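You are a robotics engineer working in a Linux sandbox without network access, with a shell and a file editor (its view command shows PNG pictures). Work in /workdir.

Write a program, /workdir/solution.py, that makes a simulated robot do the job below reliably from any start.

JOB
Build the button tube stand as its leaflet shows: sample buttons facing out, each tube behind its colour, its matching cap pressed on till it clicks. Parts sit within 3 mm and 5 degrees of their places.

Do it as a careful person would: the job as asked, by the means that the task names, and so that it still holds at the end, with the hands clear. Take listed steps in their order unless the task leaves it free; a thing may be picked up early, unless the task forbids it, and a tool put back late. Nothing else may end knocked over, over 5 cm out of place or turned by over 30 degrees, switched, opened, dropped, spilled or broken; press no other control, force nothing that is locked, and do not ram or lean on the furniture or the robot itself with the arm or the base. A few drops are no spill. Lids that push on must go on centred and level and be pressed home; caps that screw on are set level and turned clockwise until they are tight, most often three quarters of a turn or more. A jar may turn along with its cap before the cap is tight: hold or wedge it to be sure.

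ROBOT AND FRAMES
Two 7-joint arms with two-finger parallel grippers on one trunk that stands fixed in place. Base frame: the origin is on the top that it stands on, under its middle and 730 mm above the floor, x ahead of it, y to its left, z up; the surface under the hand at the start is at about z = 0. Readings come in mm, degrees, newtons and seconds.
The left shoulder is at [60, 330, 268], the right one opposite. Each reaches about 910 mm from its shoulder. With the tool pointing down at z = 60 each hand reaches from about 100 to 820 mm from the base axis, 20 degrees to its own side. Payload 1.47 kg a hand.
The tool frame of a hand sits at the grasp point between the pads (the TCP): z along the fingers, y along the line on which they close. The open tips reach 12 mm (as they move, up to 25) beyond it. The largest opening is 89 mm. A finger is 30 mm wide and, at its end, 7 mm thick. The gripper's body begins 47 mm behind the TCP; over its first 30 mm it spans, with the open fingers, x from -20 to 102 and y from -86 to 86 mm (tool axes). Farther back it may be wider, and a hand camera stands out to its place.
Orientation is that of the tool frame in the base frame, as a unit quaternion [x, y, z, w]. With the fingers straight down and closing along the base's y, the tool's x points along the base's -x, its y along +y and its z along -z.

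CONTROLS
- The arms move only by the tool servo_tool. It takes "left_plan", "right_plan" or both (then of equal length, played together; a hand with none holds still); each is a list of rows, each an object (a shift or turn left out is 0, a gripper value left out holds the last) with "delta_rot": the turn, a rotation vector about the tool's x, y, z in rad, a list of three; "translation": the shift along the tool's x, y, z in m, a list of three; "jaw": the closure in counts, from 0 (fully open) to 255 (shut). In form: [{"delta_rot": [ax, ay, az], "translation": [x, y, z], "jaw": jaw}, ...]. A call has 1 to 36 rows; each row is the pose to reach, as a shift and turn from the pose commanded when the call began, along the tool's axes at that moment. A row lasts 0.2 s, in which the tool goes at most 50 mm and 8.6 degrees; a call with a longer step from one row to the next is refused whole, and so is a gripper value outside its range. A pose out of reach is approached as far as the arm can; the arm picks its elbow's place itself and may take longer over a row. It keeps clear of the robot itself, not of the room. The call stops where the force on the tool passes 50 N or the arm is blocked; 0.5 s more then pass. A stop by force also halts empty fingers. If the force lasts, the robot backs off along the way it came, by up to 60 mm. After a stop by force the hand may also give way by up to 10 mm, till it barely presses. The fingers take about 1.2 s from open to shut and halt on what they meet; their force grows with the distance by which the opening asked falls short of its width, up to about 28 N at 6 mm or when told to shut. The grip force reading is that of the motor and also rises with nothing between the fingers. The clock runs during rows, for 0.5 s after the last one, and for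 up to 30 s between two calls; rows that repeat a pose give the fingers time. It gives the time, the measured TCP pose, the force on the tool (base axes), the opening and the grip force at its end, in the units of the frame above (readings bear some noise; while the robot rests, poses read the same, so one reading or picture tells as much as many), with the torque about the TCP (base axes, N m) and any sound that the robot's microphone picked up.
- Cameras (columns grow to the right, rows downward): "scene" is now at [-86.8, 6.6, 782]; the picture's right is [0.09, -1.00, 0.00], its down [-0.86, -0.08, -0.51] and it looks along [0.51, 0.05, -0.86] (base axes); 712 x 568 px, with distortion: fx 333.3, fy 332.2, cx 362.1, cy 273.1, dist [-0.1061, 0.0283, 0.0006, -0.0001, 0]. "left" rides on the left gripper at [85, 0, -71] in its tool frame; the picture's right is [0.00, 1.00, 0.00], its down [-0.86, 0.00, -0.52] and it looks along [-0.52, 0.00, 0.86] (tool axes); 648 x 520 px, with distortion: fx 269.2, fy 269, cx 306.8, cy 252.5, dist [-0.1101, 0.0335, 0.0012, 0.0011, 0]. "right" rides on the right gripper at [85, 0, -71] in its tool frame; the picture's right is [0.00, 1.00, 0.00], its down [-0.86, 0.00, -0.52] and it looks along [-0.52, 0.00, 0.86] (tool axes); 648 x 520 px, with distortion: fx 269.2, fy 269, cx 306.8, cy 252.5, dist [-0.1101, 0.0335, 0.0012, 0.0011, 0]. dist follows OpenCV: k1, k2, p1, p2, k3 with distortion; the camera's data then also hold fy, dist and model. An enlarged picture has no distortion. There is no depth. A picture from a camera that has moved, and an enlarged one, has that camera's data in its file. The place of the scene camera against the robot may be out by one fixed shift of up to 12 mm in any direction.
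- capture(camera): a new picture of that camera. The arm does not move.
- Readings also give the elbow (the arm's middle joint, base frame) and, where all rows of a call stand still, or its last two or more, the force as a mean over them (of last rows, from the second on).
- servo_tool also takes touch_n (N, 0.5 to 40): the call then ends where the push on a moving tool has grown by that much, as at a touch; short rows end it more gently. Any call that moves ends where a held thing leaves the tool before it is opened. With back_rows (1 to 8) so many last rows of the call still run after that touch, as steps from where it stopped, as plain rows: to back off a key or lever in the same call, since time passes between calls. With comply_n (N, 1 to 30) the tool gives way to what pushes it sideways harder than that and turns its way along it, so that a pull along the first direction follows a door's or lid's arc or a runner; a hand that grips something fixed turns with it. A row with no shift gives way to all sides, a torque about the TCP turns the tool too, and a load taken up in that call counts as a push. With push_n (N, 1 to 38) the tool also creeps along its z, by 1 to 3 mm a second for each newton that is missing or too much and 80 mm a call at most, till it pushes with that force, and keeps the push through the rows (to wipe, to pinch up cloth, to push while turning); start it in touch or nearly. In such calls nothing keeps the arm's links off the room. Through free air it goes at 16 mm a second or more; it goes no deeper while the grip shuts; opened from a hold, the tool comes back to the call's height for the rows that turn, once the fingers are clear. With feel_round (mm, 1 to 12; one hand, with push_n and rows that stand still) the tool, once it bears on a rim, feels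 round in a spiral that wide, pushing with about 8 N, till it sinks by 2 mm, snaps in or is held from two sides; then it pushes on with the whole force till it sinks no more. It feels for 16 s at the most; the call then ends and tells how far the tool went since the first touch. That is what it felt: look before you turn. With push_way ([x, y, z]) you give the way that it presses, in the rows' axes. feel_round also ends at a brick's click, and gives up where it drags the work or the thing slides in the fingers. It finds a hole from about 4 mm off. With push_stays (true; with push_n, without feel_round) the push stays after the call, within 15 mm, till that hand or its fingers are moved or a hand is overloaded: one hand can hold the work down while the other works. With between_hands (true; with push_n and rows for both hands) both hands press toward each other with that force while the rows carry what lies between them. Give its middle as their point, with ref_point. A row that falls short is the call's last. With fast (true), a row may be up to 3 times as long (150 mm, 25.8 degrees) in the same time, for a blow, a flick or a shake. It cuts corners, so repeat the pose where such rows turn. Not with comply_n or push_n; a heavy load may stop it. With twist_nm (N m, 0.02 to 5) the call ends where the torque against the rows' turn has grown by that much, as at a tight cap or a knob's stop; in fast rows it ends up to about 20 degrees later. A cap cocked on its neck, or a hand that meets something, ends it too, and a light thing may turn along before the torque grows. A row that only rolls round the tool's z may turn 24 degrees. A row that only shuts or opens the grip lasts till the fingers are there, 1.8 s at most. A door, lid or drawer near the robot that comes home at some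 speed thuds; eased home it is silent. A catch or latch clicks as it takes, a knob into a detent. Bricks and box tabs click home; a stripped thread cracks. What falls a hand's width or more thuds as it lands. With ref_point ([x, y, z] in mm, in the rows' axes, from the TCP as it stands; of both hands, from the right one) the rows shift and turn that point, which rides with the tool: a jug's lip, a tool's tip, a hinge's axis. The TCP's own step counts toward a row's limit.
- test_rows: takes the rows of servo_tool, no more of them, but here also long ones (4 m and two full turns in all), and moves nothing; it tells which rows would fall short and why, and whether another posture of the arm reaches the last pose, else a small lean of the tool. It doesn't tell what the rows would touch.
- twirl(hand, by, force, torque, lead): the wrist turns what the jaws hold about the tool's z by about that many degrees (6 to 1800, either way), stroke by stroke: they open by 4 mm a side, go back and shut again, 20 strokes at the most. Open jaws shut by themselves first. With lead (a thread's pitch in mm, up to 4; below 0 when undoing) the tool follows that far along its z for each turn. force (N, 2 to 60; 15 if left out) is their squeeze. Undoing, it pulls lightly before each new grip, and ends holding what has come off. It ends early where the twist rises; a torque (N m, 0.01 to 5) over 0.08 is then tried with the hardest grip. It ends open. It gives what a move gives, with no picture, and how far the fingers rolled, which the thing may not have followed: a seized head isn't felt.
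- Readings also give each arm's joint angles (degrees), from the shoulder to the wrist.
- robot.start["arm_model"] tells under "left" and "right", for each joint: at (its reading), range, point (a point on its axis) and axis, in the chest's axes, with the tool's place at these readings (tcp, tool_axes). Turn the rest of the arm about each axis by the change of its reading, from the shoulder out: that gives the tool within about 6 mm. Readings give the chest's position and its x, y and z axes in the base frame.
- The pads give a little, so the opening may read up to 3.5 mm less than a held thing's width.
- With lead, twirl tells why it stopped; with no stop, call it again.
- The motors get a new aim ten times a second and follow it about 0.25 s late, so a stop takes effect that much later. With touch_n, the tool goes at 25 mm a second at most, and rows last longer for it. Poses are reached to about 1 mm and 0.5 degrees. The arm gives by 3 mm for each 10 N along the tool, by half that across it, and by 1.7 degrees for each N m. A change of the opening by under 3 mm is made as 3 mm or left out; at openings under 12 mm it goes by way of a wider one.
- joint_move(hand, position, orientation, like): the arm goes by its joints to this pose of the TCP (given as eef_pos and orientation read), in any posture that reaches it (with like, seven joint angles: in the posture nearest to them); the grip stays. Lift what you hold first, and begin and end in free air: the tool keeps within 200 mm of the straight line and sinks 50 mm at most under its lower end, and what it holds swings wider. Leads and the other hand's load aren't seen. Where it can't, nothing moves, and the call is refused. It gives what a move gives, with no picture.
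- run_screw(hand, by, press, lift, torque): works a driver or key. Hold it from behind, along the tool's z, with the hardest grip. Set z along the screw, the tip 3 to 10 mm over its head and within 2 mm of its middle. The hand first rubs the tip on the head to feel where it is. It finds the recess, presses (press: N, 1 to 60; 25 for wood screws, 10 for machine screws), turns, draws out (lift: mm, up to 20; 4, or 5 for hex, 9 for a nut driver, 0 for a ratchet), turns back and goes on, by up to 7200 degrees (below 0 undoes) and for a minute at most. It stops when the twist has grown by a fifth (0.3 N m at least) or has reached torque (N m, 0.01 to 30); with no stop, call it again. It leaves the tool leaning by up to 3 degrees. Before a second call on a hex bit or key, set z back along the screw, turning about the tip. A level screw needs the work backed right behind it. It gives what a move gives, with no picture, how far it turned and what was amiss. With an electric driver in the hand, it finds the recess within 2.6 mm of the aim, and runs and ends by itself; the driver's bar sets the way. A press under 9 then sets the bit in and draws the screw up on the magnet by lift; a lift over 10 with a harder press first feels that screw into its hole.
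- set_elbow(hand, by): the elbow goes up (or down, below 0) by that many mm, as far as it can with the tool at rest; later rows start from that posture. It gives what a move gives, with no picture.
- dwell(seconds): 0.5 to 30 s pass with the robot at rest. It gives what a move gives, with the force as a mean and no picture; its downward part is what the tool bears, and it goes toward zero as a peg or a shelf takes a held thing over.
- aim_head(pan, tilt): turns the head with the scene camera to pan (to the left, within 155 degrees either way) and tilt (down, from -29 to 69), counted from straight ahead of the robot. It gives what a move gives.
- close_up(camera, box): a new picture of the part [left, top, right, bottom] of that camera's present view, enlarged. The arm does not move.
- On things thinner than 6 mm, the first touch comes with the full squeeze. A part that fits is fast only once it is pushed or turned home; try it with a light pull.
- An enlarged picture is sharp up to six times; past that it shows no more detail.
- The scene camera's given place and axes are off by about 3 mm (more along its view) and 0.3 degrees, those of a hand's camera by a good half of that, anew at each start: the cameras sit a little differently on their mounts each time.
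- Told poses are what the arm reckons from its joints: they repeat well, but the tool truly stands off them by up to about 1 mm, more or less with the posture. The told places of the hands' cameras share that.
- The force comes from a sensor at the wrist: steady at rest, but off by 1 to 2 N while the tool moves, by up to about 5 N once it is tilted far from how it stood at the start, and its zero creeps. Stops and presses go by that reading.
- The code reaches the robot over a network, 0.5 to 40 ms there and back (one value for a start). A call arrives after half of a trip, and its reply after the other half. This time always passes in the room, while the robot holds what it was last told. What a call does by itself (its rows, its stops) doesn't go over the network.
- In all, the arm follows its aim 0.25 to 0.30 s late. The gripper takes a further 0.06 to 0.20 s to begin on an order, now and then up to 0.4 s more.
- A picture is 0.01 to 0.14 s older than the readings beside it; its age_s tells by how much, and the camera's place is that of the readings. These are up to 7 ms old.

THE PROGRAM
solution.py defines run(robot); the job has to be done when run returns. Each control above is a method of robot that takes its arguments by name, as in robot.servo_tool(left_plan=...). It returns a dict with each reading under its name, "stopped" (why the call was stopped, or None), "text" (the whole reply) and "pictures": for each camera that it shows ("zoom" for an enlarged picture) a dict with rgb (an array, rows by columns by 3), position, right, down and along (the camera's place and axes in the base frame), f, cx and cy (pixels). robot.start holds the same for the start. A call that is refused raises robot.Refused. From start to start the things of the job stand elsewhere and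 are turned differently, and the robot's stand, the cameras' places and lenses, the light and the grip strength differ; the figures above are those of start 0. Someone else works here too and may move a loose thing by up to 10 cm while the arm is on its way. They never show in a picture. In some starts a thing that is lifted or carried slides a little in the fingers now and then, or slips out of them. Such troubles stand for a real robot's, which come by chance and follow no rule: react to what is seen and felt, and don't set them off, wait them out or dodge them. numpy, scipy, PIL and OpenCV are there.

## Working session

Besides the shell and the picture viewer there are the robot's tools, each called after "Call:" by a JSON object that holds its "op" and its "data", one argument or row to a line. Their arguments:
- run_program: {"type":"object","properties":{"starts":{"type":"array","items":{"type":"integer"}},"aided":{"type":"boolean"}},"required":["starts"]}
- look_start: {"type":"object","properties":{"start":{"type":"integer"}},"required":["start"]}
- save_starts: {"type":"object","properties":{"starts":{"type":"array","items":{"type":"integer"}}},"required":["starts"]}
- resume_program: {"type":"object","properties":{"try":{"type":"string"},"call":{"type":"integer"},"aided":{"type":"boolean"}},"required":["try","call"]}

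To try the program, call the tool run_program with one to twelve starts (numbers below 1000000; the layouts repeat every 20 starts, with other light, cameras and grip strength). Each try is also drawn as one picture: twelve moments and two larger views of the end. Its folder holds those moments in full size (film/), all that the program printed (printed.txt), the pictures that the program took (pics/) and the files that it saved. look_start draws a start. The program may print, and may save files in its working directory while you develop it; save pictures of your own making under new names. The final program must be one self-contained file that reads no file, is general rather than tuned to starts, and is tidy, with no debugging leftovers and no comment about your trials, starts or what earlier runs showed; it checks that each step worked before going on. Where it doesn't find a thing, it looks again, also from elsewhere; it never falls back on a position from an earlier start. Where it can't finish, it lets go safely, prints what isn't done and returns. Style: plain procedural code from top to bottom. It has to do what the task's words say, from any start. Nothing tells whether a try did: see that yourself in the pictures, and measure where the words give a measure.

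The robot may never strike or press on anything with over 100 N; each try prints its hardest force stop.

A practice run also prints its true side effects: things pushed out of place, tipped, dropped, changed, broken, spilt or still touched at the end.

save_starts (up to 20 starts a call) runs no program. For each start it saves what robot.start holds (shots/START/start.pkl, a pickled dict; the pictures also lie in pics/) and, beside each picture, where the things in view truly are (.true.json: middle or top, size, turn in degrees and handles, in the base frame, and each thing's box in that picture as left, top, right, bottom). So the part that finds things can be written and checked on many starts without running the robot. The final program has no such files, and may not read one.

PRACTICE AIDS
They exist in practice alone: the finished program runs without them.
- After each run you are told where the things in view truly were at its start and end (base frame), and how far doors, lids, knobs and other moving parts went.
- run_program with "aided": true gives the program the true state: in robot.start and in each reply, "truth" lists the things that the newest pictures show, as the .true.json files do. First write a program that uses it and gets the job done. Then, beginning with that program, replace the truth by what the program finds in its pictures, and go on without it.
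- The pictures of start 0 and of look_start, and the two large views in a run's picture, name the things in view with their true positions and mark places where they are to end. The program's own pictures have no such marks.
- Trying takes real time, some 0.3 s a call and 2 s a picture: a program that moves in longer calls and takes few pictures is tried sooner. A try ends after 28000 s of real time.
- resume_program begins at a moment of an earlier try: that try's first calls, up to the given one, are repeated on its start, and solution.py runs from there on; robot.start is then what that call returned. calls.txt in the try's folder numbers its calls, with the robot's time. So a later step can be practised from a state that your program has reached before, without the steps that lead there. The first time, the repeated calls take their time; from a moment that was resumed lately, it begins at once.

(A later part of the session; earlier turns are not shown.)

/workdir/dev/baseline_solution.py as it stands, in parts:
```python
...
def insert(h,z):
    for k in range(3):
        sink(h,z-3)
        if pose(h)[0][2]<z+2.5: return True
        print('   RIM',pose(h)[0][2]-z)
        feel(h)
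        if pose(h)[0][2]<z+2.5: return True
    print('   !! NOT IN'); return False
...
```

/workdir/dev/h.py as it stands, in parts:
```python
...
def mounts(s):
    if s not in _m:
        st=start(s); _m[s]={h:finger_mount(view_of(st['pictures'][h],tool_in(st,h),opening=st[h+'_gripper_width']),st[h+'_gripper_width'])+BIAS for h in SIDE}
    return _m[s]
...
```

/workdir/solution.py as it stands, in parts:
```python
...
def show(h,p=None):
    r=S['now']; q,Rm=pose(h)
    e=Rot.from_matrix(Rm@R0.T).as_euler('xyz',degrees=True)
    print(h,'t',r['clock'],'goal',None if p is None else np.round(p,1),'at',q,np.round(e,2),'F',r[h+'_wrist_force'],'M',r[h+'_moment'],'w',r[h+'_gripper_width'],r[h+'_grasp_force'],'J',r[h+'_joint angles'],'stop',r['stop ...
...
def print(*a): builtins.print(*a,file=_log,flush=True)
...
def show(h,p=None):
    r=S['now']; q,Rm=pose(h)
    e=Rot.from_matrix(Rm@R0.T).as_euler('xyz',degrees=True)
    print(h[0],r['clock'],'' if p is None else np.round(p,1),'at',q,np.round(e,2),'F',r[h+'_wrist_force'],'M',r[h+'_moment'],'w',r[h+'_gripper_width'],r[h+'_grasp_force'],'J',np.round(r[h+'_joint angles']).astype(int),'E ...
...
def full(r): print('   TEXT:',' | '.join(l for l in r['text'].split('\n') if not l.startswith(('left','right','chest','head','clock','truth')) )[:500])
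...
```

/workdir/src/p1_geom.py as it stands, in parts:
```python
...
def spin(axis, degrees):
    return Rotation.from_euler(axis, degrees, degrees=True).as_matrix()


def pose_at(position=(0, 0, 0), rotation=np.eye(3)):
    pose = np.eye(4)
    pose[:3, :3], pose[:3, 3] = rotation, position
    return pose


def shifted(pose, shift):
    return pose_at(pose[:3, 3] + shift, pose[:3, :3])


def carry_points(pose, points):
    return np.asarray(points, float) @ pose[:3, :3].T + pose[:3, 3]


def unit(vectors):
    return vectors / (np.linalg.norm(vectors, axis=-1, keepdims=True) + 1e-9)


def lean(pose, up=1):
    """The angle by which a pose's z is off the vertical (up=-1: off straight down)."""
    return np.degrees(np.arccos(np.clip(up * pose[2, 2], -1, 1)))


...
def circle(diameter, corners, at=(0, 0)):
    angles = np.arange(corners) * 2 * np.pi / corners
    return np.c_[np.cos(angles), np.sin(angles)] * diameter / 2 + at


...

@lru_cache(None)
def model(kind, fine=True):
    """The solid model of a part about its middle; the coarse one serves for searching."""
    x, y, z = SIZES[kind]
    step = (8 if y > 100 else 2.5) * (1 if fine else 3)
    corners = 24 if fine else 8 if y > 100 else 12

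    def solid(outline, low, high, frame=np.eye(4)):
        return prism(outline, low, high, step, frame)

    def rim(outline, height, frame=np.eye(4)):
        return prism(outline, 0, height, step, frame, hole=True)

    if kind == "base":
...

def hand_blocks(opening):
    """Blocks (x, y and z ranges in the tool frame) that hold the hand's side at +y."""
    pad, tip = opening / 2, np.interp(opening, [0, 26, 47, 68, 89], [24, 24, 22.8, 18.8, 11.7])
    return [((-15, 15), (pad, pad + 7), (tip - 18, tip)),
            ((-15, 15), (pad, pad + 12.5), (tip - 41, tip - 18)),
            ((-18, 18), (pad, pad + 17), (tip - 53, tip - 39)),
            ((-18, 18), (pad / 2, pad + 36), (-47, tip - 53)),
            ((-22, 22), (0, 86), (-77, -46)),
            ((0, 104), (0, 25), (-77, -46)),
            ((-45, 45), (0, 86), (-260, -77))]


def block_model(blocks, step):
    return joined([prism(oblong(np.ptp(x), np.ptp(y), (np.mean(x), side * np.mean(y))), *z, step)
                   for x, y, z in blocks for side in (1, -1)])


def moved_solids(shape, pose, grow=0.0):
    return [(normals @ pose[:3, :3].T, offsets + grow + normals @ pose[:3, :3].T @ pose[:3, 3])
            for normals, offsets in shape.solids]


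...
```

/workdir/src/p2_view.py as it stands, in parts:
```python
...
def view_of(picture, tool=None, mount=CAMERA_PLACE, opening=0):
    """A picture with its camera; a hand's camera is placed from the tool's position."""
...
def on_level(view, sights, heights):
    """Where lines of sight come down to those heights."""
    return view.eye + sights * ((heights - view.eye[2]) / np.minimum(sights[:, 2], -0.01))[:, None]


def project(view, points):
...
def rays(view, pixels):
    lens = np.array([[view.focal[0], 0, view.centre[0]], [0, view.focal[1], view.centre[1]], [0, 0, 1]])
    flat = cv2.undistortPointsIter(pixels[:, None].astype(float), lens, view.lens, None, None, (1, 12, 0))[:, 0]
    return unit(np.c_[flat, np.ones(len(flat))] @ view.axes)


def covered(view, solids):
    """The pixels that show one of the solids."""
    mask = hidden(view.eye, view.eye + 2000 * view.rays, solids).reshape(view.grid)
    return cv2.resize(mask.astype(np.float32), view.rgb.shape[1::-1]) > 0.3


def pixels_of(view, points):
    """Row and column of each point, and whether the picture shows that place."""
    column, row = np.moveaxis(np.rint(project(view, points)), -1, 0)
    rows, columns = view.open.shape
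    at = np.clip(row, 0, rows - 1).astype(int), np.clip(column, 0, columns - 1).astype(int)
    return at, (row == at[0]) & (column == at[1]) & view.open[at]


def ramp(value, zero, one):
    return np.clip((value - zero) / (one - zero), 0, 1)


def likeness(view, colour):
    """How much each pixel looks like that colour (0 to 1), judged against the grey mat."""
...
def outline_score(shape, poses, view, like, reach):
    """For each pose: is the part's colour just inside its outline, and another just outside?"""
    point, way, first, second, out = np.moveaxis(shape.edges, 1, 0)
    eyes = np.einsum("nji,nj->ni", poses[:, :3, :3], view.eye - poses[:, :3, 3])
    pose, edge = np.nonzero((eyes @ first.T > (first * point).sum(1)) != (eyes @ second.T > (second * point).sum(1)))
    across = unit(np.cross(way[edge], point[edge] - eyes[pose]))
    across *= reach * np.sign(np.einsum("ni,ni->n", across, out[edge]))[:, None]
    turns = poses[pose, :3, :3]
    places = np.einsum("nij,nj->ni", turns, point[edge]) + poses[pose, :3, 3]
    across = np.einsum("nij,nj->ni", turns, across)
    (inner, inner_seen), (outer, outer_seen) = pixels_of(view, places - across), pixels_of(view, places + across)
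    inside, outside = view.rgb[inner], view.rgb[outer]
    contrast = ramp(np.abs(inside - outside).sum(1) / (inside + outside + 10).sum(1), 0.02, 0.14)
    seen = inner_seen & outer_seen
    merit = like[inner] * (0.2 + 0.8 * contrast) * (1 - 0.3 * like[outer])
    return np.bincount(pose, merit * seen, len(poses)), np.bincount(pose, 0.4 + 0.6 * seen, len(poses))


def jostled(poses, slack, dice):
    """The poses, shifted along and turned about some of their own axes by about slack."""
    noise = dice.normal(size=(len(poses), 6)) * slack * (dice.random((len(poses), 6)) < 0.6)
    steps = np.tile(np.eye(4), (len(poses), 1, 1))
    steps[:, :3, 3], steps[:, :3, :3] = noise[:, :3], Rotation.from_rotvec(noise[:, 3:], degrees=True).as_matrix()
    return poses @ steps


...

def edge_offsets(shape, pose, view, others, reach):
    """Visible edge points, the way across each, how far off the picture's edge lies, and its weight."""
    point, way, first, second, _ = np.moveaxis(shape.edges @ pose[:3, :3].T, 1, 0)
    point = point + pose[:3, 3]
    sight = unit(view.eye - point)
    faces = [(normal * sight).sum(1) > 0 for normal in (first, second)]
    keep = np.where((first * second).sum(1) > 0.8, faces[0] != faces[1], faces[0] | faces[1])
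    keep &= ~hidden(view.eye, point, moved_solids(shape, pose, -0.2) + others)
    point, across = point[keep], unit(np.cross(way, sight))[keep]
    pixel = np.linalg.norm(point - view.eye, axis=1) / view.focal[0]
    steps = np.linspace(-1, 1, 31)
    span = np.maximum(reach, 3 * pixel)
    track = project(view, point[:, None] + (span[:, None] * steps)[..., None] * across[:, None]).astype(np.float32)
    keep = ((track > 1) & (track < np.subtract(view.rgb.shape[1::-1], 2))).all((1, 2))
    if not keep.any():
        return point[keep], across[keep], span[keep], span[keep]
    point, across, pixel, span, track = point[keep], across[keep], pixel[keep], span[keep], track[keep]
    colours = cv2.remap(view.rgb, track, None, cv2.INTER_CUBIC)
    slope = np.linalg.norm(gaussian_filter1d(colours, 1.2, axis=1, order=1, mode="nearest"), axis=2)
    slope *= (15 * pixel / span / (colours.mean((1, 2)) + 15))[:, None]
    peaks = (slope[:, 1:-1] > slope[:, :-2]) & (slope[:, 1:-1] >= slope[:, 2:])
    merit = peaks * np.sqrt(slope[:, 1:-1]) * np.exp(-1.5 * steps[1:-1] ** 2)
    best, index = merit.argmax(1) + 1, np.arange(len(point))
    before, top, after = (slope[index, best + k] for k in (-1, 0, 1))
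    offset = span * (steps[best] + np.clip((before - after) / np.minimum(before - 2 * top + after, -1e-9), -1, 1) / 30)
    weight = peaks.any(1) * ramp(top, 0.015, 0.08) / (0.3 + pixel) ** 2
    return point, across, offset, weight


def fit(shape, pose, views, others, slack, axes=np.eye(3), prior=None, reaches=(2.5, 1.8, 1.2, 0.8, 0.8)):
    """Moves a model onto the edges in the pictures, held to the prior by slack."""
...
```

```bash
cd /workdir; cat > src/p0_head.py <<'E'
"""Builds the button tube stand as its leaflet shows.

Every part is found by matching a solid model of it to the camera pictures, taken
with a grip that is clear of its neighbours, measured again in the hand beside its
place, set in by touch and checked. Lengths are in mm, angles in degrees; a pose is
a 4 x 4 matrix in the base frame.
"""
from functools import lru_cache
from itertools import product
from types import SimpleNamespace

import cv2
import numpy as np
from scipy.ndimage import gaussian_filter1d
from scipy.optimize import linear_sum_assignment
from scipy.spatial.transform import Rotation

# The kit. A part's x points to the back of the stand, its y to the left, its z up.
COLOURS = ("blue", "purple", "pink", "orange", "black", "white", "teal")  # in the leaflet's order
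HUES = {"blue": 218, "purple": 266, "pink": 326, "orange": 32, "teal": 165, "white": 65, "brown": 20}
MAT = 9.0  # height of the mat
ROW = np.arange(-120.0, 121.0, 40.0)  # y of the wells, the holes and the sample buttons
ROUND, LONG = ("tube", "cap"), ("base", "plate", "strip")
SIZES = {"base": (100, 344, 24), "end": (52, 12, 71), "plate": (52, 344, 10),
         "strip": (6, 280, 44), "tube": (28, 28, 90), "cap": (33, 33, 20)}
STANDING = {"base": 21, "end": 44.5, "plate": 26, "strip": 31, "tube": 54, "cap": 19}  # height of the middle

# How each part is handled: the grasp point on it, the headings of the hand over it, its width and
# the opening round it, how deep it goes into its seat, and from where the hand looks at that seat.
HANDLING = {
    "end": SimpleNamespace(point=(0, 0, 31), headings=(0, 180), width=12, opening=40, depth=13, aside=(-42, 0)),
    "plate": SimpleNamespace(point=(0, 0, 13), headings=(90, 270), width=52, opening=68, depth=19, aside=(70, 0)),
    "strip": SimpleNamespace(point=(-2.15, 0, 25), headings=(90, 270), width=10.3, opening=30, depth=14,
                             aside=(-22, 0)),
    "tube": SimpleNamespace(point=(0, 0, 46), headings=range(0, 360, 15), width=28, opening=42, depth=64,
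                            aside=(0, 42)),
    "cap": SimpleNamespace(point=(0, 0, 16.5), headings=range(0, 360, 15), width=33, opening=44, depth=12,
                           aside=(0, 42)),
}

# The robot.
SIDE = {"left": 1, "right": -1}
OTHER = {"left": "right", "right": "left"}
CAMERA_PLACE = np.array([85.0, 0.0, -71.0])  # in the tool frame
CAMERA_AXES = np.array([[0, 1, 0], [-0.8559, 0, -0.5171], [-0.5171, 0, 0.8559]])
WORK_AREA = np.array([[110, -720], [600, 720]])  # two corners
TRAVEL = 155.0  # an empty hand this high passes over the whole kit
HOVER = 35.0  # the last look at a part is from this far behind its grip

E
python - <<'E'
s=open('/workdir/src/p1_geom.py').read()
s=s.replace('''def carry_points(''','''def at_height(pose, height):
    return shifted(pose, (0, 0, height - pose[2, 3]))


def gap(first, second):
    """The distance and the angle between two poses."""
    turn = Rotation.from_matrix(first[:3, :3].T @ second[:3, :3])
    return np.linalg.norm(first[:3, 3] - second[:3, 3]), np.degrees(turn.magnitude())


def level_axes(poses):
    """Upright axes whose y lies under the pose's y."""
    return spin("z", np.degrees(np.arctan2(-poses[..., 0, 1:2], poses[..., 1, 1:2])).squeeze())


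def carry_points(''')
s=s.replace("    return Rotation.from_euler(axis, degrees, degrees=True).as_matrix()","    return Rotation.from_rotvec(np.multiply.outer(degrees, np.eye(3)[\"xyz\".index(axis)]), degrees=True).as_matrix()")
s=s.replace("np.degrees(np.arctan2(-poses[..., 0, 1:2], poses[..., 1, 1:2])).squeeze()","np.degrees(np.arctan2(-poses[..., 0, 1], poses[..., 1, 1]))")
s=s.replace("(8 if y > 100 else 2.5)","(8 if kind in LONG else 2.5)").replace("8 if y > 100 else 12","8 if kind in LONG else 12")
s=s.replace('''def hand_blocks(''','''@lru_cache(None)
def outside(kind):
    """Points all over the outside of a part."""
    x, y, z = (np.linspace(-size / 2, size / 2, int(size / 12) + 2) for size in SIZES[kind])
    ground = circle(SIZES[kind][0], 16) if kind in ROUND else list(product(x, y))
    return np.array([(*place, height) for place in ground for height in z])


def hand_blocks(''')
open('/workdir/src/p1_geom.py','w').write(s)
s=open('/workdir/src/p2_view.py').read()
old=s[s.index("def jostled("):s.index("def edge_offsets(")]
new='''def jostled(poses, slack, dice, axes=None):
    """The poses, shifted along and turned about some of the axes (else their level ones) by about slack."""
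    axes = level_axes(poses) if axes is None else axes
    noise = dice.normal(size=(len(poses), 6)) * slack * (dice.random((len(poses), 6)) < 0.6)
    shifts, turns = (axes @ noise[:, :3, None])[..., 0], (axes @ noise[:, 3:, None])[..., 0]
    result = poses.copy()
    result[:, :3, 3] += shifts
    result[:, :3, :3] = Rotation.from_rotvec(turns, degrees=True).as_matrix() @ poses[:, :3, :3]
    return result


def scores_of(kind, poses, views, likes, reach=1.5):
    total, count = sum(outline_score(model(kind, False), poses, *both, reach) for both in zip(views, likes))
    return total / count


def best_match(kind, guesses, views, likes, slack, axes=None):
    """Breeds the guessed poses toward the one that fits the pictures best: (pose, score)."""
    dice = np.random.default_rng(0)
    poses = guesses
    for reach, scale in ((4, 1), (4, 1), (3, 1), (3, 0.7), (3, 0.5), (2.5, 0.3), (2, 0.2), (1.5, 0.1), (1.5, 0)):
        scores = scores_of(kind, poses, views, likes, reach)
        poses = poses[np.argsort(-scores)[:max(8, int(50 * scale))]]
        young = jostled(np.repeat(poses, 400 // len(poses), 0), np.multiply(slack, scale), dice, axes)
        poses = np.concatenate([poses, young])
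    return poses[0], scores.max()


'''
s=s.replace(old,new)
s=s.replace("    return np.bincount(pose, merit * seen, len(poses)), np.bincount(pose, 0.4 + 0.6 * seen, len(poses))","    return np.array([np.bincount(pose, merit * seen, len(poses)), np.bincount(pose, 0.4 + 0.6 * seen, len(poses))])")
open('/workdir/src/p2_view.py','w').write(s)
E
cat > src/p3_find.py <<'E'

# ---------------------------------------------------------------- finding parts in pictures

def solids_of(parts, but=None, grow=0.0):
    return [solid for part in parts if part is not but and part.pose is not None
            for solid in moved_solids(model(part.kind, False), part.pose, grow)]


def evidence(part, parts, view):
    """The part's colour in a picture, less what other parts explain; doubtful off the mat."""
    alike = [other for other in parts if other.colour == part.colour]
    large = [other for other in parts if other.kind in LONG]
    return (likeness(view, part.colour) * view.open * ~covered(view, solids_of(alike, part, 3))
            * (1 - 0.4 * covered(view, solids_of(large, part, 1))) * (0.4 + 0.6 * ramp(view.on_mat, 0.05, 0.2)))


def guesses_in(view, like, rotation, heights, dice):
    """Poses on the patches of colour in a picture, turned along the patches' borders."""
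    patches = cv2.morphologyEx((like > 0.3).astype(np.uint8), cv2.MORPH_OPEN, np.ones((2, 2)))
    if not patches.any():
        return np.zeros((0, 4, 4))
    places = on_level(view, rays(view, dice.choice(np.argwhere(patches)[:, ::-1], len(heights))), heights)
    borders = np.vstack(cv2.findContours(patches, cv2.RETR_LIST, cv2.CHAIN_APPROX_NONE)[0])[:, 0]
    first = dice.integers(len(borders), size=len(heights))
    second = (first + dice.integers(10, 80, len(heights))) % len(borders)
    chords = on_level(view, rays(view, borders[second]), heights) - on_level(view, rays(view, borders[first]), heights)
    poses = np.tile(np.eye(4), (len(heights), 1, 1))
    poses[:, :3, :3] = spin("z", np.degrees(np.arctan2(chords[:, 0], -chords[:, 1]))) @ rotation
    poses[:, :3, 3] = places
    return poses[((places[:, :2] > WORK_AREA[0]) & (places[:, :2] < WORK_AREA[1])).all(1)]


def flat_slack(part, pose, shift, turn):
    """Slack for a part that only slides and turns on what it rests on."""
    return np.array([shift, shift, 0, 0, 0, 0 if part.kind in ROUND and abs(pose[2, 2]) > 0.95 else turn])


def search(part, parts, views):
    """The upright pose of a part that fits the pictures best, and its score."""
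    dice = np.random.default_rng(0)
    likes = [evidence(part, parts, view) for view in views]
    heights = np.full(3000 if part.colour in ("brown", "white", "black") else 600, STANDING[part.kind])
    guesses = np.concatenate([guesses_in(view, like, np.eye(3), heights, dice) for view, like in zip(views, likes)])
    if not len(guesses):
        return None, 0
    slack = [4, 35, 0, 0, 0, 1.5] if part.kind in LONG else [4, 4, 0, 0, 0, 15]
    pose, score = best_match(part.kind, guesses, views, likes, slack)
    return fit(model(part.kind), pose, views, solids_of(parts, part), flat_slack(part, pose, 3, 2)), score


def track(part, parts, views, shift=2.0):
    """The pose of a part near where it is thought to be, and its score."""
    likes = [likeness(view, part.colour) for view in views]
    turn = 0.4 if part.kind in LONG else 3
    pose, score = best_match(part.kind, part.pose[None], views, likes, flat_slack(part, part.pose, shift, turn))
    return fit(model(part.kind), pose, views, solids_of(parts, part), flat_slack(part, pose, 3, 2)), score


def button_likeness(pose, views):
    """How much each sample button of a strip at that pose (rows) looks like each colour (columns)."""
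    spots = carry_points(pose, [[(-6, at + y, 5 + z) for y, z in circle(10, 8)] for at in ROW])
    table = np.zeros((len(ROW), len(COLOURS)))
    for view in views:
        at, seen = pixels_of(view, spots)
        facing = ramp(unit(pose[:3, 3] - view.eye) @ pose[:3, 0], 0, 0.4)
        table += facing * np.transpose([(likeness(view, colour)[at] * seen).mean(1) for colour in COLOURS])
    return table


def camera_mount(picture, tool, opening):
    """The place of a hand's camera in the tool frame, from the finger tips in its picture."""
    view = view_of(picture, tool, CAMERA_PLACE, opening)
    view.hand = []
    tips = block_model(hand_blocks(opening)[:1], 1.5)
    point, _, first, second, _ = np.moveaxis(tips.edges, 1, 0)
    facing = [(normal * (CAMERA_PLACE - point)).sum(1) > 0 for normal in (first, second)]
    tips.edges = tips.edges[(facing[0] != facing[1]) & (point[:, 2] > -4)]
    axes = view.tool[:3, :3]
    seen = fit(tips, view.tool, [view], [], [3, 3, 3, 0, 0, 0], axes, reaches=(5, 4, 3, 2, 1.2, 0.8))
    return CAMERA_PLACE - (seen - view.tool)[:3, 3] @ axes + (0.7, 0, -1.3)  # the tips' edges are rounded off

E
cat > src/p4_move.py <<'E'

# ---------------------------------------------------------------- moving the hands

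def command(job, control, **arguments):
    reply = getattr(job.robot, control)(**arguments)
    if "left_eef_pos" in reply:
        job.now = reply
        job.heard += str(reply.get("heard", ""))
    return reply


def tool_of(job, hand):
    return pose_at(job.now[hand + "_eef_pos"], Rotation.from_quat(job.now[hand + "_orientation"]).as_matrix())


def width_of(job, hand):
    return job.now[hand + "_gripper_width"]


def jaw_counts(opening):
    return round(np.interp(opening, [0, 26, 46.7, 68.1, 88.8], [255, 180, 120, 60, 0]))


def downward(heading):
    """Fingers down; the camera is on the right at heading 90, ahead at 180 and on the left at 270."""
    return spin("z", heading) @ np.diag([-1.0, 1.0, -1.0])


def heading_of(tool):
    return np.degrees(np.arctan2(-tool[0, 1], tool[1, 1])) % 360


def play(job, hand, rows, goal, **options):
    """Plays rows that end at the goal and keeps track of the commanded pose.

    A small miss is mostly the arm's scatter; a large one means that the commanded pose is elsewhere.
    """
    command(job, "servo_tool", **{hand + "_plan": rows}, **options)
    miss = np.linalg.inv(goal) @ tool_of(job, hand)
    shift, turn = miss[:3, 3], Rotation.from_matrix(miss[:3, :3]).as_rotvec(degrees=True)
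    shift = shift * (0.25 + 0.75 * ramp(np.linalg.norm(shift), 0.8, 1.6))
    turn = turn * (0.25 + 0.75 * ramp(np.linalg.norm(turn), 0.4, 0.8))
    job.aims[hand] = goal @ pose_at(shift, Rotation.from_rotvec(turn, degrees=True).as_matrix())


def move(job, hand, goal, step=40, opening=None, **options):
    """Moves in a straight line; True if the hand got there."""
    way = np.linalg.inv(job.aims[hand]) @ goal
    shift, turn = way[:3, 3], Rotation.from_matrix(way[:3, :3]).as_rotvec()
    count = min(36, int(max(np.linalg.norm(shift) / step, np.degrees(np.linalg.norm(turn)) / 8)) + 1)
    rows = [{"translation": list(shift * share / 1000), "delta_rot": list(turn * share)}
            for share in np.arange(1, count + 1) / count]
    if opening is not None:
        rows[0]["jaw"] = jaw_counts(opening)
        rows += [{**rows[-1]}] * max(0, int(abs(opening - width_of(job, hand)) / 14) - count)
    play(job, hand, rows, goal, **options)
    return gap(goal, tool_of(job, hand))[0] < (3 if job.now["stopped"] else 8)


def settle(job, hand, goal, **options):
    """Moves as exactly as the arm can; True if the hand got there."""
    for _ in range(3):
        if not move(job, hand, goal, **options):
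            return False
        distance, angle = gap(goal, tool_of(job, hand))
        if distance < 1 and angle < 0.5:
            break
    return True


def set_jaws(job, hand, opening):
    command(job, "servo_tool", **{hand + "_plan": [{"jaw": jaw_counts(opening)}]})


def easy_posture(hand, tool):
    """Joint angles near those that reach the pose with the elbow up."""
    side = SIDE[hand]
    x, y, z = tool[:3, 3] - 246.7 * tool[:3, 2] - (60, side * 330, 268.2)
    swivel, out = -side * np.degrees(np.arctan2(y, x)), np.hypot(x, y) - 76
    upper, lower, span = np.hypot(52.5, 293), np.hypot(77.5, 342.5), np.hypot(out, z)
    lift = np.arctan2(out, z) - np.arccos(np.clip((upper ** 2 + span ** 2 - lower ** 2) / (2 * upper * span), -1, 1))
    bend = np.arccos(np.clip((span ** 2 - upper ** 2 - lower ** 2) / (2 * upper * lower), -1, 1))
    shoulder, forearm = np.degrees([lift - np.arctan2(52.5, 293), lift + bend + np.arctan2(77.5, 342.5)])
    roll = (swivel + side * heading_of(tool)) % 360 - 180
    return [float(angle) for angle in (swivel, shoulder, 0, forearm - shoulder, 0, 180 - forearm, roll)]


def swing(job, hand, goal):
    """Goes by the joints, through free air, into an easy posture at the goal."""
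    command(job, "joint_move", hand=hand, position=list(goal[:3, 3]), like=easy_posture(hand, goal),
            orientation=list(Rotation.from_matrix(goal[:3, :3]).as_quat()))
    job.aims[hand] = tool_of(job, hand) if job.now["stopped"] else goal


def rise(job, hand, height):
    if job.aims[hand][2, 3] < height - 5:
        move(job, hand, at_height(job.aims[hand], height), 25)


def park(job, hand):
    if hand not in job.parked:
        rise(job, hand, TRAVEL + 50)
        swing(job, hand, pose_at((300, SIDE[hand] * 450, 330), downward(180 - SIDE[hand] * 90)))
        job.parked.add(hand)


def travel(job, hand, goal, opening=None):
    """Takes an empty hand over the kit and down to the goal; True if it got there."""
    park(job, OTHER[hand])
    far = hand in job.parked or gap(job.aims[hand], goal)[1] > 100
    height = TRAVEL + 50 * far
    above = at_height(goal, max(goal[2, 3], height))
    rise(job, hand, height)
    if far:
        job.parked.discard(hand)
        swing(job, hand, above)
        above = at_height(goal, max(goal[2, 3], TRAVEL))
    arrived = move(job, hand, above, opening=opening)
    return arrived and (goal[2, 3] >= TRAVEL or move(job, hand, goal, touch_n=6))


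def hand_for(*poses):
    """The hand that has all of these places best within its reach."""
    def strain(hand):
        spans = [np.hypot(pose[0, 3] - 60, pose[1, 3] - SIDE[hand] * 330) for pose in poses]
        return max(215 - min(spans), max(spans) - 640)
    return min(SIDE, key=strain)

E
cat > src/p5_look.py <<'E'

# ---------------------------------------------------------------- looking round

def look(job, hand):
    picture = command(job, "capture", camera=hand)["pictures"][hand]
    return view_of(picture, tool_of(job, hand), job.mounts[hand], width_of(job, hand))


def look_down(job, place, height):
    """A picture from the hand that gets over that place best."""
    tool = pose_at((np.clip(place[0], 270, 500), place[1], height), downward(180))
    hand = hand_for(tool)
    travel(job, hand, tool)
    return look(job, hand)


def overview(job, place, half_sizes):
    """The scene camera's enlarged picture of the room round a place."""
    corners = project(job.scene, place + np.array(list(product((-1, 1), repeat=3))) * half_sizes)
    size = np.array(job.scene.rgb.shape[1::-1])
    box = np.r_[np.clip(corners.min(0), 0, size - 60), np.clip(corners.max(0), 60, size)]
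    view = view_of(command(job, "close_up", camera="scene", box=list(box))["pictures"]["zoom"])
    view.eye += job.scene_shift
    return view


def find_base(job):
    """Finds the base with the scene camera, turning the head if need be."""
    for pan in (None, 0, 35, -35):
        if pan is not None:
            command(job, "aim_head", pan=pan, tilt=58)
        job.scene = view_of(command(job, "capture", camera="scene")["pictures"]["scene"])
        pose, score = search(job.base, [], [job.scene])
        if score > 0.3:
            job.base.pose = pose
            return True
    return False


def read_samples(job):
    """Turns the strip's pose the right way round and gives each tube and cap the place behind its colour."""
    strip = job.strip
    views = [overview(job, strip.pose[:3, 3], (60, 160, 30))]
    for _ in range(2):
        poses = [strip.pose, strip.pose @ pose_at(rotation=spin("z", 180))]
        tables = [button_likeness(pose, views) for pose in poses]
        matches = [table[linear_sum_assignment(-table)] for table in tables]
        best = np.argmax([match.sum() for match in matches])
        if np.sort(matches[best])[1] > 0.3:
            strip.pose = poses[best]
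            job.samples = linear_sum_assignment(-tables[best])
            for place, index in zip(*job.samples):
                for part in job.parts:
                    if part.kind in ROUND and part.colour == COLOURS[index]:
                        part.seat[1, 3] = ROW[place]
            return True
        views += [look_down(job, carry_points(strip.pose, (x, 0, 0)) - (85, 0, 0), 200) for x in (-90, 90)]
    return False


def survey(job):
    """Finds all parts, and sets the scene camera's place by what the hands' cameras show."""
    for hand in SIDE:
        park(job, hand)
    if not find_base(job):
        return False
    base, middle = job.base, job.base.pose[:3, 3] + (100, 0, 0)
    scene = overview(job, middle, (200, 470, 40))
    views = [look_down(job, middle + (0, y, 0), 300) for y in (250, -250)]
    base.pose = track(base, [], [scene])[0]
    in_scene, (base.pose, _) = base.pose, track(base, [], views, 8)
    in_scene = fit(model("base"), pose_at(in_scene[:3, 3], base.pose[:3, :3]), [scene], [], [10, 10, 10, 0, 0, 0])
    job.scene_shift = (base.pose - in_scene)[:3, 3]
    scene.eye += job.scene_shift
    for part in sorted(job.parts[1:], key=lambda part: -np.prod(SIZES[part.kind])):
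        pose, score = search(part, job.parts, [scene] + views)
        if score > FOUND[part.kind]:
            part.pose = part.home = pose
        elif not relocate(job, part):
            return False
    if (np.linalg.inv(base.pose) @ job.ends[0].pose)[1, 3] < (np.linalg.inv(base.pose) @ job.ends[1].pose)[1, 3]:
        job.ends[0].seat, job.ends[1].seat = job.ends[1].seat, job.ends[0].seat
    job.back = max(part.pose[0, 3] for part in job.parts) + 50
    return read_samples(job)


def relocate(job, part):
    """Looks for a part from several places: round its last one, then all over the table."""
    middle = job.base.pose[:3, 3] + (100, 0, 0)
    rounds = [[middle + (x, y, 0) for y in (330, 110, -110, -330)] for x in (0, -70)]
    if part.pose is not None:
        rounds.insert(0, [part.pose[:3, 3] + (0, y, 0) for y in (100, -100)])
    for places in rounds:
        views = [look_down(job, place, 240) for place in places]
        views.append(overview(job, np.mean(places, 0) * (1, 1, 0), (220, 120 * len(places), 60)))
        pose, score = search(part, job.parts, views)
        if score > FOUND[part.kind]:
            part.pose = pose
            return True
    print("I can't find the", part.name)
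    return False

E
cat > src/p6_pick.py <<'E'

# ---------------------------------------------------------------- taking a part

def obstacles(job, part):
    return np.vstack([carry_points(other.pose, outside(other.kind)) for other in job.parts if other is not part])


def clearance(tool, opening, points):
    """How far the hand stays from the points, on its way in along its fingers too."""
    local = (points - tool[:3, 3]) @ tool[:3, :3]
    x, y, z = local[:, 0], np.abs(local[:, 1]), local[:, 2]
    return min(np.linalg.norm(np.maximum(0, [np.maximum(xs[0] - x, x - xs[1]), y - ys[1], z - zs[1]]), axis=0).min()
               for xs, ys, zs in hand_blocks(opening))


def lowest_point(tool, opening):
    corners = [(x, side * y, z) for block in hand_blocks(opening) for x, y, z in product(*block) for side in (1, -1)]
    return carry_points(tool, corners)[:, 2].min()


def top_grips(kind):
    """The tool's poses, in the part's frame, in which the part can be set into the stand."""
    return [pose_at(HANDLING[kind].point, downward(heading)) for heading in HANDLING[kind].headings]


def best_grip(job, part, grips, width, opening):
    """The grip that is clearest of the neighbours, the mat and the leaflet behind the kit, or None."""
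    points = obstacles(job, part)
    points = points[np.linalg.norm(points - part.pose[:3, 3], axis=1) < 300]
    leaflet = [(job.back + 0.58 * z, part.pose[1, 3] + y, z) for y in range(-150, 151, 15) for z in range(0, 261, 13)]
    ranked = []
    for grip in grips:
        tool = part.pose @ grip
        off_heading = abs(heading_of(tool) - 180) - 90
        if lean(tool, -1) < 55 and off_heading < 20 and lowest_point(tool, width) > MAT + 0.5:
            room = clearance(tool, opening, np.vstack([points, (0, 0, -1000)]))
            merit = min(room, 10) + min(clearance(tool, opening, np.array(leaflet)), 10) / 3
            merit -= max(off_heading, 0) / 4 + lean(tool, -1) / 10 + abs(heading_of(tool) - 90) / 100
            merit -= 6 * sum(gap(tool, other)[0] < 10 and gap(tool, other)[1] < 25 for other in part.failed_grips)
            ranked.append((merit, grip))
    return max(ranked, key=lambda entry: entry[0])[1] if ranked else None


def close_on(job, hand, part, grip, width):
    """Shuts the fingers on a part; True if they hold something of its width."""
    short = (np.linalg.inv(part.pose @ grip) @ tool_of(job, hand))[2, 3]
    set_jaws(job, hand, 0)
    if abs(width_of(job, hand) - width) > 3.5:
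        return False
    held = np.linalg.inv(grip @ pose_at((0, 0, short)))
    job.hold = SimpleNamespace(hand=hand, part=part, pose=held, width=width)
    return True


def pick(job, part, hand, grip, width, opening):
    """Looks at the part once more from close by and grips it; True if it is in the hand."""
    back = pose_at((0, 0, -HOVER))
    if not travel(job, hand, part.pose @ grip @ back, opening):
        part.failed_grips.append(part.pose @ grip)
        return False
    pose, score = track(part, job.parts, [look(job, hand)])
    if score < SEEN[part.kind] or gap(pose, part.pose)[0] > 10:
        return False
    part.pose = pose
    move(job, hand, pose @ grip @ back)
    if move(job, hand, pose @ grip, touch_n=6) and close_on(job, hand, part, grip, width):
        return True
    part.failed_grips.append(pose @ grip)
    set_jaws(job, hand, opening)
    move(job, hand, pose @ grip @ back)
    return False


def take(job, part):
    """Gets a part into a hand, in a grip in which it can be set in."""
    handling = HANDLING[part.kind]
    grip = best_grip(job, part, top_grips(part.kind), handling.width, handling.opening)
    if grip is None:
        return False
    hand = hand_for(part.pose, seat_of(job, part))
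    return pick(job, part, hand, grip, handling.width, handling.opening)

E
cat > src/p7_place.py <<'E'

# ---------------------------------------------------------------- setting a part in

def seat_of(job, part):
    """Where the part belongs: on the base, in the plate's hole or on its tube, as these stand."""
    return part.carrier.pose @ np.linalg.inv(part.carrier.seat) @ part.seat


def still_held(job):
    """Keeps the held part's pose up to date, and notes when it has slipped out."""
    hold = job.hold
    hold.part.pose = tool_of(job, hold.hand) @ hold.pose
    if "left the tool" in (job.now["stopped"] or ""):
        command(job, "dwell", seconds=1)
    if abs(width_of(job, hold.hand) - hold.width) > 3.5:
        job.hold = None
    return job.hold is not None


def carry(job, pose, mover=move, **options):
    """Takes the held part to that pose; True if it got there and is still held."""
    arrived = mover(job, job.hold.hand, pose @ np.linalg.inv(job.hold.pose), **options)
    return still_held(job) and arrived


def carrying_height(job, part, start, end):
    """The height at which the part passes over all that stands near the way between two poses."""
    points = obstacles(job, part)
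    start, way = start[:2, 3], (end - start)[:2, 3]
    along = np.clip((points[:, :2] - start) @ way / (way @ way + 1), 0, 1)
    near = np.linalg.norm(points[:, :2] - start - along[:, None] * way, axis=1) < max(SIZES[part.kind][:2]) / 2 + 25
    below = -(outside(part.kind) @ part.pose[2, :3]).min()
    return np.max(points[near, 2], initial=MAT + 22) + 11 + max(below, SIZES[part.kind][2] / 2)


def turned_seat(job, part):
    """The part's seat, turned as the part's shape allows so that the hand has an easy heading."""
    if part.kind == "strip":
        return seat_of(job, part)
    wanted = heading_of(job.base.pose) % 180 + 90 if part.kind in ROUND else heading_of(job.aims[job.hold.hand])
    wanted = wanted - 180 if part.kind in ROUND and wanted > 225 else wanted
    turns = np.arange(0, 360, 2) if part.kind in ROUND else (0, 180)
    seats = [seat_of(job, part) @ pose_at(rotation=spin("z", turn)) for turn in turns]
    return min(seats, key=lambda seat: abs(heading_of(seat @ np.linalg.inv(job.hold.pose)) - wanted))


def bring(job, part):
    """Lifts the held part and takes it beside its seat, over the free mat as far as may be."""
    seat, axes = turned_seat(job, part), job.base.pose[:3, :3]
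    beside = shifted(seat, axes @ (*HANDLING[part.kind].aside, 0))
    stops = [shifted(beside, axes @ (62, 0, 0))] * (part.kind in ROUND) + [beside]
    height = max(carrying_height(job, part, start, end) for start, end in zip([part.pose] + stops, stops))
    height = max(height, seat[2, 3] + HANDLING[part.kind].depth + 8)
    if not carry(job, at_height(part.pose, height), step=20):
        return False
    if gap(part.pose, seat)[1] > 120:
        tool = pose_at(job.aims[job.hold.hand][:3, 3], downward(180))
        stops.insert(0, tool @ job.hold.pose)
    return all(carry(job, at_height(stop, height), step=30) for stop in stops)


def measure_hold(job, view):
    """Measures how the part sits between the fingers, which centre it but may let it slide."""
    part, axes = job.hold.part, view.tool[:3, :3]
    expected = view.tool @ job.hold.pose
    likes = [likeness(view, part.colour)]
    steady = fit(model(part.kind), expected, [view], [], [1.5, 0.1, 0.3, 0.05, 0.2, 0.05], axes)
    turn = 1.5 if part.kind in LONG else 4
    slid, score = best_match(part.kind, steady[None], [view], likes, [3, 0, 5, 0, turn, 0], axes)
    if score > scores_of(part.kind, steady[None], [view], likes)[0] + 0.15:
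        steady = fit(model(part.kind), slid, [view], [], [3, 0.1, 3, 0.05, 3, 0.05], axes)
    part.pose = steady
    job.hold.pose = np.linalg.inv(view.tool) @ steady


def measure_stand(job, view, part):
    """Measures where the stand is, and the tube if the part is a cap; False if it is not seen."""
    frame = job.plate if job.plate.seated else job.base
    pose, score = track(frame, job.parts, [view], 1.5)
    if score < SEEN[frame.kind]:
        return False
    change = pose @ np.linalg.inv(frame.pose)
    for other in job.parts:
        if other.seated:
            other.pose = change @ other.pose
    if part.kind == "cap":
        tube = part.carrier
        tube.pose = fit(model("tube"), seat_of(job, tube), [view], solids_of(job.parts, tube), [1, 1, 0, 0, 0, 0])
    return True


def feel_round(job, width):
    hand = job.hold.hand
    play(job, hand, [{}] * 2, job.aims[hand], push_n=8, feel_round=width)
    return still_held(job)


def lower_into(job, part, seat):
    """Lowers the held part by touch, feeling round wherever it meets a rim; True if it got home."""
    for _ in range(3):
        carry(job, at_height(job.aims[job.hold.hand] @ job.hold.pose, seat[2, 3] - 3), step=20, touch_n=5)
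        if job.hold and part.pose[2, 3] > seat[2, 3] + HOME[part.kind]:
            feel_round(job, 4)
        if not job.hold or part.pose[2, 3] < seat[2, 3] + HOME[part.kind]:
            return job.hold is not None
    return False


def hook_in_strip(job, strip, seat):
    """Dips one corner of the strip into the groove, slides it to the groove's end and levels the strip."""
    end = np.sign(job.hold.pose[0, 1])
    corner = pose_at((0, 140 * end, -22))

    def strip_at(side, along, up, pitch):
        return seat @ corner @ pose_at((side, along * end, up), spin("x", -pitch * end)) @ np.linalg.inv(corner)

    if not carry(job, strip_at(0, -3.5, 22, 3), settle, step=15):
        return False
    if not carry(job, strip_at(0, -3.5, 6, 3), step=20, touch_n=4) and not (job.hold and feel_round(job, 3)):
        return False
    side = (np.linalg.inv(seat) @ strip.pose)[0, 3]
    for pose, force in ((strip_at(side, 1.3, 4, 3), 6), (strip_at(side, 0.5, 2, 0), 8)):
        if job.hold:
            carry(job, pose, touch_n=force)
    return job.hold is not None


def press_cap(job):
    """Presses the held cap till it clicks, and takes the load off again."""
    hand = job.hold.hand
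    resting = job.aims[hand]
    if "snap" not in job.heard:
        move(job, hand, shifted(resting, (0, 0, -13)), 20, touch_n=22)
    if job.now[hand + "_wrist_force"][2] > 6:
        move(job, hand, shifted(job.aims[hand], (0, 0, 3)))


def press_with_tips(job, hand, cap):
    """Presses on top of a cap with the shut fingers."""
    above = at_height(pose_at(cap.pose[:3, 3], job.aims[hand][:3, :3]), TRAVEL)
    move(job, hand, above, opening=0)
    move(job, hand, at_height(above, cap.pose[2, 3] + 18), 20, touch_n=32)
    move(job, hand, above, 20)


def let_go(job):
    hold, job.hold = job.hold, None
    set_jaws(job, hold.hand, 15 if hold.part.kind == "strip" else hold.width + 14)
    move(job, hold.hand, job.aims[hold.hand] @ pose_at((0, 0, -HOVER - 10)), 20)


def set_in(job, part):
    """Sets the held part into its seat and lets go of it; True if it went home."""
    hand = job.hold.hand
    for _ in range(3):
        if not bring(job, part):
            return False
        view = look(job, hand)
        measure_hold(job, view)
        if not measure_stand(job, view, part):
            return False
        seat, job.heard = turned_seat(job, part), ""
        if part.kind == "strip":
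            ready = carry(job, at_height(seat, part.pose[2, 3])) and hook_in_strip(job, part, seat)
        else:
            ready = carry(job, at_height(seat, part.pose[2, 3]), settle)
        if ready and lower_into(job, part, seat):
            if part.kind == "cap":
                press_cap(job)
            let_go(job)
            part.pose = seat
            if part.kind == "cap" and "snap" not in job.heard:
                press_with_tips(job, hand, part)
            return True
        if not job.hold:
            return False
    return False


def put_back(job):
    """Sets the held part down, by touch, where it first stood."""
    part = job.hold.part
    home = pose_at(part.home[:3, 3], level_axes(part.pose))
    height = carrying_height(job, part, part.pose, home)
    if carry(job, at_height(part.pose, height), step=20):
        carry(job, at_height(home, height), step=30)
    if job.hold:
        carry(job, at_height(part.pose, home[2, 3] - 15), step=20, touch_n=5)
    if job.hold:
        let_go(job)

E
cat > src/p8_run.py <<'E'

# ---------------------------------------------------------------- the job

FOUND = {"base": 0.3, "end": 0.2, "plate": 0.3, "strip": 0.3, "tube": 0.12, "cap": 0.2}
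SEEN = {"base": 0.1, "end": 0.1, "plate": 0.1, "strip": 0.1, "tube": 0.08, "cap": 0.1}
HOME = {"end": 2.5, "plate": 2.5, "strip": 2.5, "tube": 3, "cap": 4.3}


def new_part(name, kind, colour, seat, carrier):
    """A part with its seat in the base's frame, and the part that carries it there."""
    return SimpleNamespace(name=name, kind=kind, colour=colour, seat=pose_at(seat), carrier=carrier,
                           pose=None, home=None, seated=carrier is None, failed_grips=[])


def new_job(robot):
    base = new_part("base", "base", "brown", (0, 0, 0), None)
    ends = [new_part("end piece", "end", "brown", (12, y, 35), base) for y in (153, -153)]
    plate = new_part("holed plate", "plate", "brown", (12, 0, 57), base)
    strip = new_part("sample strip", "strip", "white", (-34, 0, 20), base)
    tubes = [new_part(colour + " tube", "tube", colour, (12, 0, 43), plate) for colour in COLOURS]
    caps = [new_part(tube.colour + " cap", "cap", tube.colour, (12, 0, 86), tube) for tube in tubes]
    job = SimpleNamespace(robot=robot, now=robot.start, heard="", hold=None, parked=set(), scene_shift=np.zeros(3),
                          base=base, ends=ends, plate=plate, strip=strip, parts=[base, *ends, plate, strip, *tubes, *caps])
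    job.aims = {hand: tool_of(job, hand) for hand in SIDE}
    job.mounts = {hand: camera_mount(robot.start["pictures"][hand], job.aims[hand], width_of(job, hand)) for hand in SIDE}
    return job


def check_seated(job, part, hand):
    """Whether a picture shows the part in its seat."""
    view = look(job, hand)
    if not measure_stand(job, view, part):
        return False
    part.pose = seat_of(job, part)
    pose, score = track(part, job.parts, [view], 1)
    return True


def build_in(job, part):
    """Takes a part, sets it in and checks it; after a mishap, finds it anew and tries again."""
    for _ in range(6):
        if take(job, part):
            hand = job.hold.hand
            if set_in(job, part) and check_seated(job, part, hand):
                return True
        if job.hold:
            put_back(job)
        if not relocate(job, part):
            return False
    return False


def run(robot):
    job = new_job(robot)
    if survey(job):
        for part in job.parts[1:]:
            part.seated = build_in(job, part)
            if not part.seated:
                break
    for hand in SIDE:
        park(job, hand)
    missing = [part.name for part in job.parts if not part.seated]
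    print("Not done: " + ", ".join(missing) if missing else "The stand is built.")
E
cat > dev/wrap.py <<'E'

# ======== dev wrapper
import pickle as _pk, builtins as _bi, time as _tm, traceback as _tb
np.set_printoptions(precision=2,suppress=True,linewidth=220)
_log=open('log.txt','w'); _D={'n':0,'T':{},'job':None,'tag':''}
def _p(*a): _bi.print(*a,file=_log,flush=True)
def _e(p): return Rotation.from_matrix(p[:3,:3]).as_euler('xyz',degrees=True)
def _tn(part): return {'base':'tube stand base','plate':'holed plate','strip':'sample strip','end':'end piece','tube':part.colour+' button tube','cap':part.colour+' tube cap'}[part.kind]
def _truth(part,pose=None):
    pose=part.pose if pose is None else pose
    L=[t for t in _D.get('truth',[]) if t['name']==_tn(part)]
    if not L or pose is None: return None
    return min(L,key=lambda t:np.linalg.norm(pose[:3,3]-t['centre']))
def _err(part,pose=None):
    pose=part.pose if pose is None else pose
    t=_truth(part,pose)
    if t is None: return 'no truth'
    c=carry_points(pose,(-2,0,0)) if part.kind=='strip' else pose[:3,3]
    return f"err {c-t['centre']} yaw {(_e(pose)[2]-t['yaw'])%180-90 if part.kind not in ROUND else 0:.2f} tilt {lean(pose):.1f}/{t['tilt']}"
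_command=command
def command(job,control,**a):
    _D['job']=job
    try: r=_command(job,control,**a)
    except Exception as x: _p('   REFUSED',control,str(x)[:300]); raise
    _D['calls']=_D.get('calls',0)+1
    if 'truth' in r and control in('capture','close_up'): _D['truth']=r['truth']
    if control in('capture','close_up'):
        _D['n']+=1; pic=dict(list(r['pictures'].values())[0]); cam=a['camera']
        who=[f.name for f in _tb.extract_stack()][-5:-1]; who=[w for w in who if w not in('look','overview','look_down','g','run','build_in','take')][-1]
        st={k:v for k,v in vars(job).items() if k not in('robot','scene','now')}
        st['now']={k:v for k,v in job.now.items() if k not in('pictures','text','truth','arm_model')}
        name=f"{_D['n']:03d}_{_D['tag']}_{who}_{cam}"
        _pk.dump({'pic':pic,'cam':cam,'job':st,'truth':r.get('truth'),'part':_D.get('index')},open(name+'.pkl','wb')); _p('   pic',_D['calls'],name)
    elif 'left_eef_pos' in r:
        hs=[h for h in SIDE if h+'_plan' in a or a.get('hand')==h]
        for h in hs:
            t=tool_of(job,h); o={k:v for k,v in a.items() if k in('touch_n','feel_round','push_n')}
            _p(f"  {_D['calls']} {h[0]} {r['clock']} {control[:5]} at {t[:3,3]} hd {heading_of(t):.1f} ln {lean(t,-1):.1f} F {r[h+'_wrist_force']} w {width_of(job,h)} J {np.round(r[h+'_joint angles']).astype(int)}",o or '',(r['stopped'] or '')[:70],r.get('heard',''))
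    return r
def _wrap(name,after):
    f=globals()[name]
    def g(*a,**k):
        r=f(*a,**k)
        try: after(r,*a,**k)
        except Exception: _p('LOGERR',_tb.format_exc())
        return r
    globals()[name]=g
_wrap('search',lambda r,part,*a,**k:_p('   search',part.name,f'score {r[1]:.2f}',None if r[0] is None else r[0][:3,3],_err(part,r[0])))
_wrap('track',lambda r,part,*a,**k:_p('   track',part.name,f'score {r[1]:.2f} moved',(r[0]-part.pose)[:3,3],_err(part,r[0])))
_wrap('measure_hold',lambda r,job,v:_p('   hold',job.hold.part.name,job.hold.pose[:3,3],_err(job.hold.part)))
_wrap('measure_stand',lambda r,job,v,part:_p('   stand',r,part.carrier.name,part.carrier.pose[:3,3],_err(part.carrier)))
_wrap('read_samples',lambda r,job:_p('   samples',r,getattr(job,'samples',None),'shift',job.scene_shift,job.mounts))
for _n in('take','set_in','check_seated','relocate','lower_into'): _wrap(_n,lambda r,job,part,*a,_n=_n:None if r and _n!='relocate' else _p('   !!',_n,part.name,r))
_wrap('feel_round',lambda r,job,w:_p('   RIM',_D['tag']))
_build_in=build_in
def build_in(job,part):
    _D['tag']=part.name.replace(' ','_'); _D['index']=[p is part for p in job.parts].index(True); _p('==',part.name)
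    return _build_in(job,part)
_run=run
def run(robot):
    try: _run(robot)
    except Exception: _p('CRASH',_tb.format_exc()); raise
    _D['tag']='final'; job=_D['job']; command(job,'close_up',camera='scene',box=[float(v) for v in np.r_[project(job.scene,job.base.pose[:3,3])-[110,80],project(job.scene,job.base.pose[:3,3])+[110,50]]])
E
cat > mk.sh <<'E'
#!/bin/bash
cd /workdir
if [ "$1" = final ]; then cat src/p*.py > solution.py; else cat src/p*.py dev/wrap.py "$@" > solution.py; fi
python -m pyflakes solution.py 2>/dev/null || python -m py_compile solution.py
E
chmod +x mk.sh; ./mk.sh; wc -l solution.py
```

```text
1122 solution.py
```

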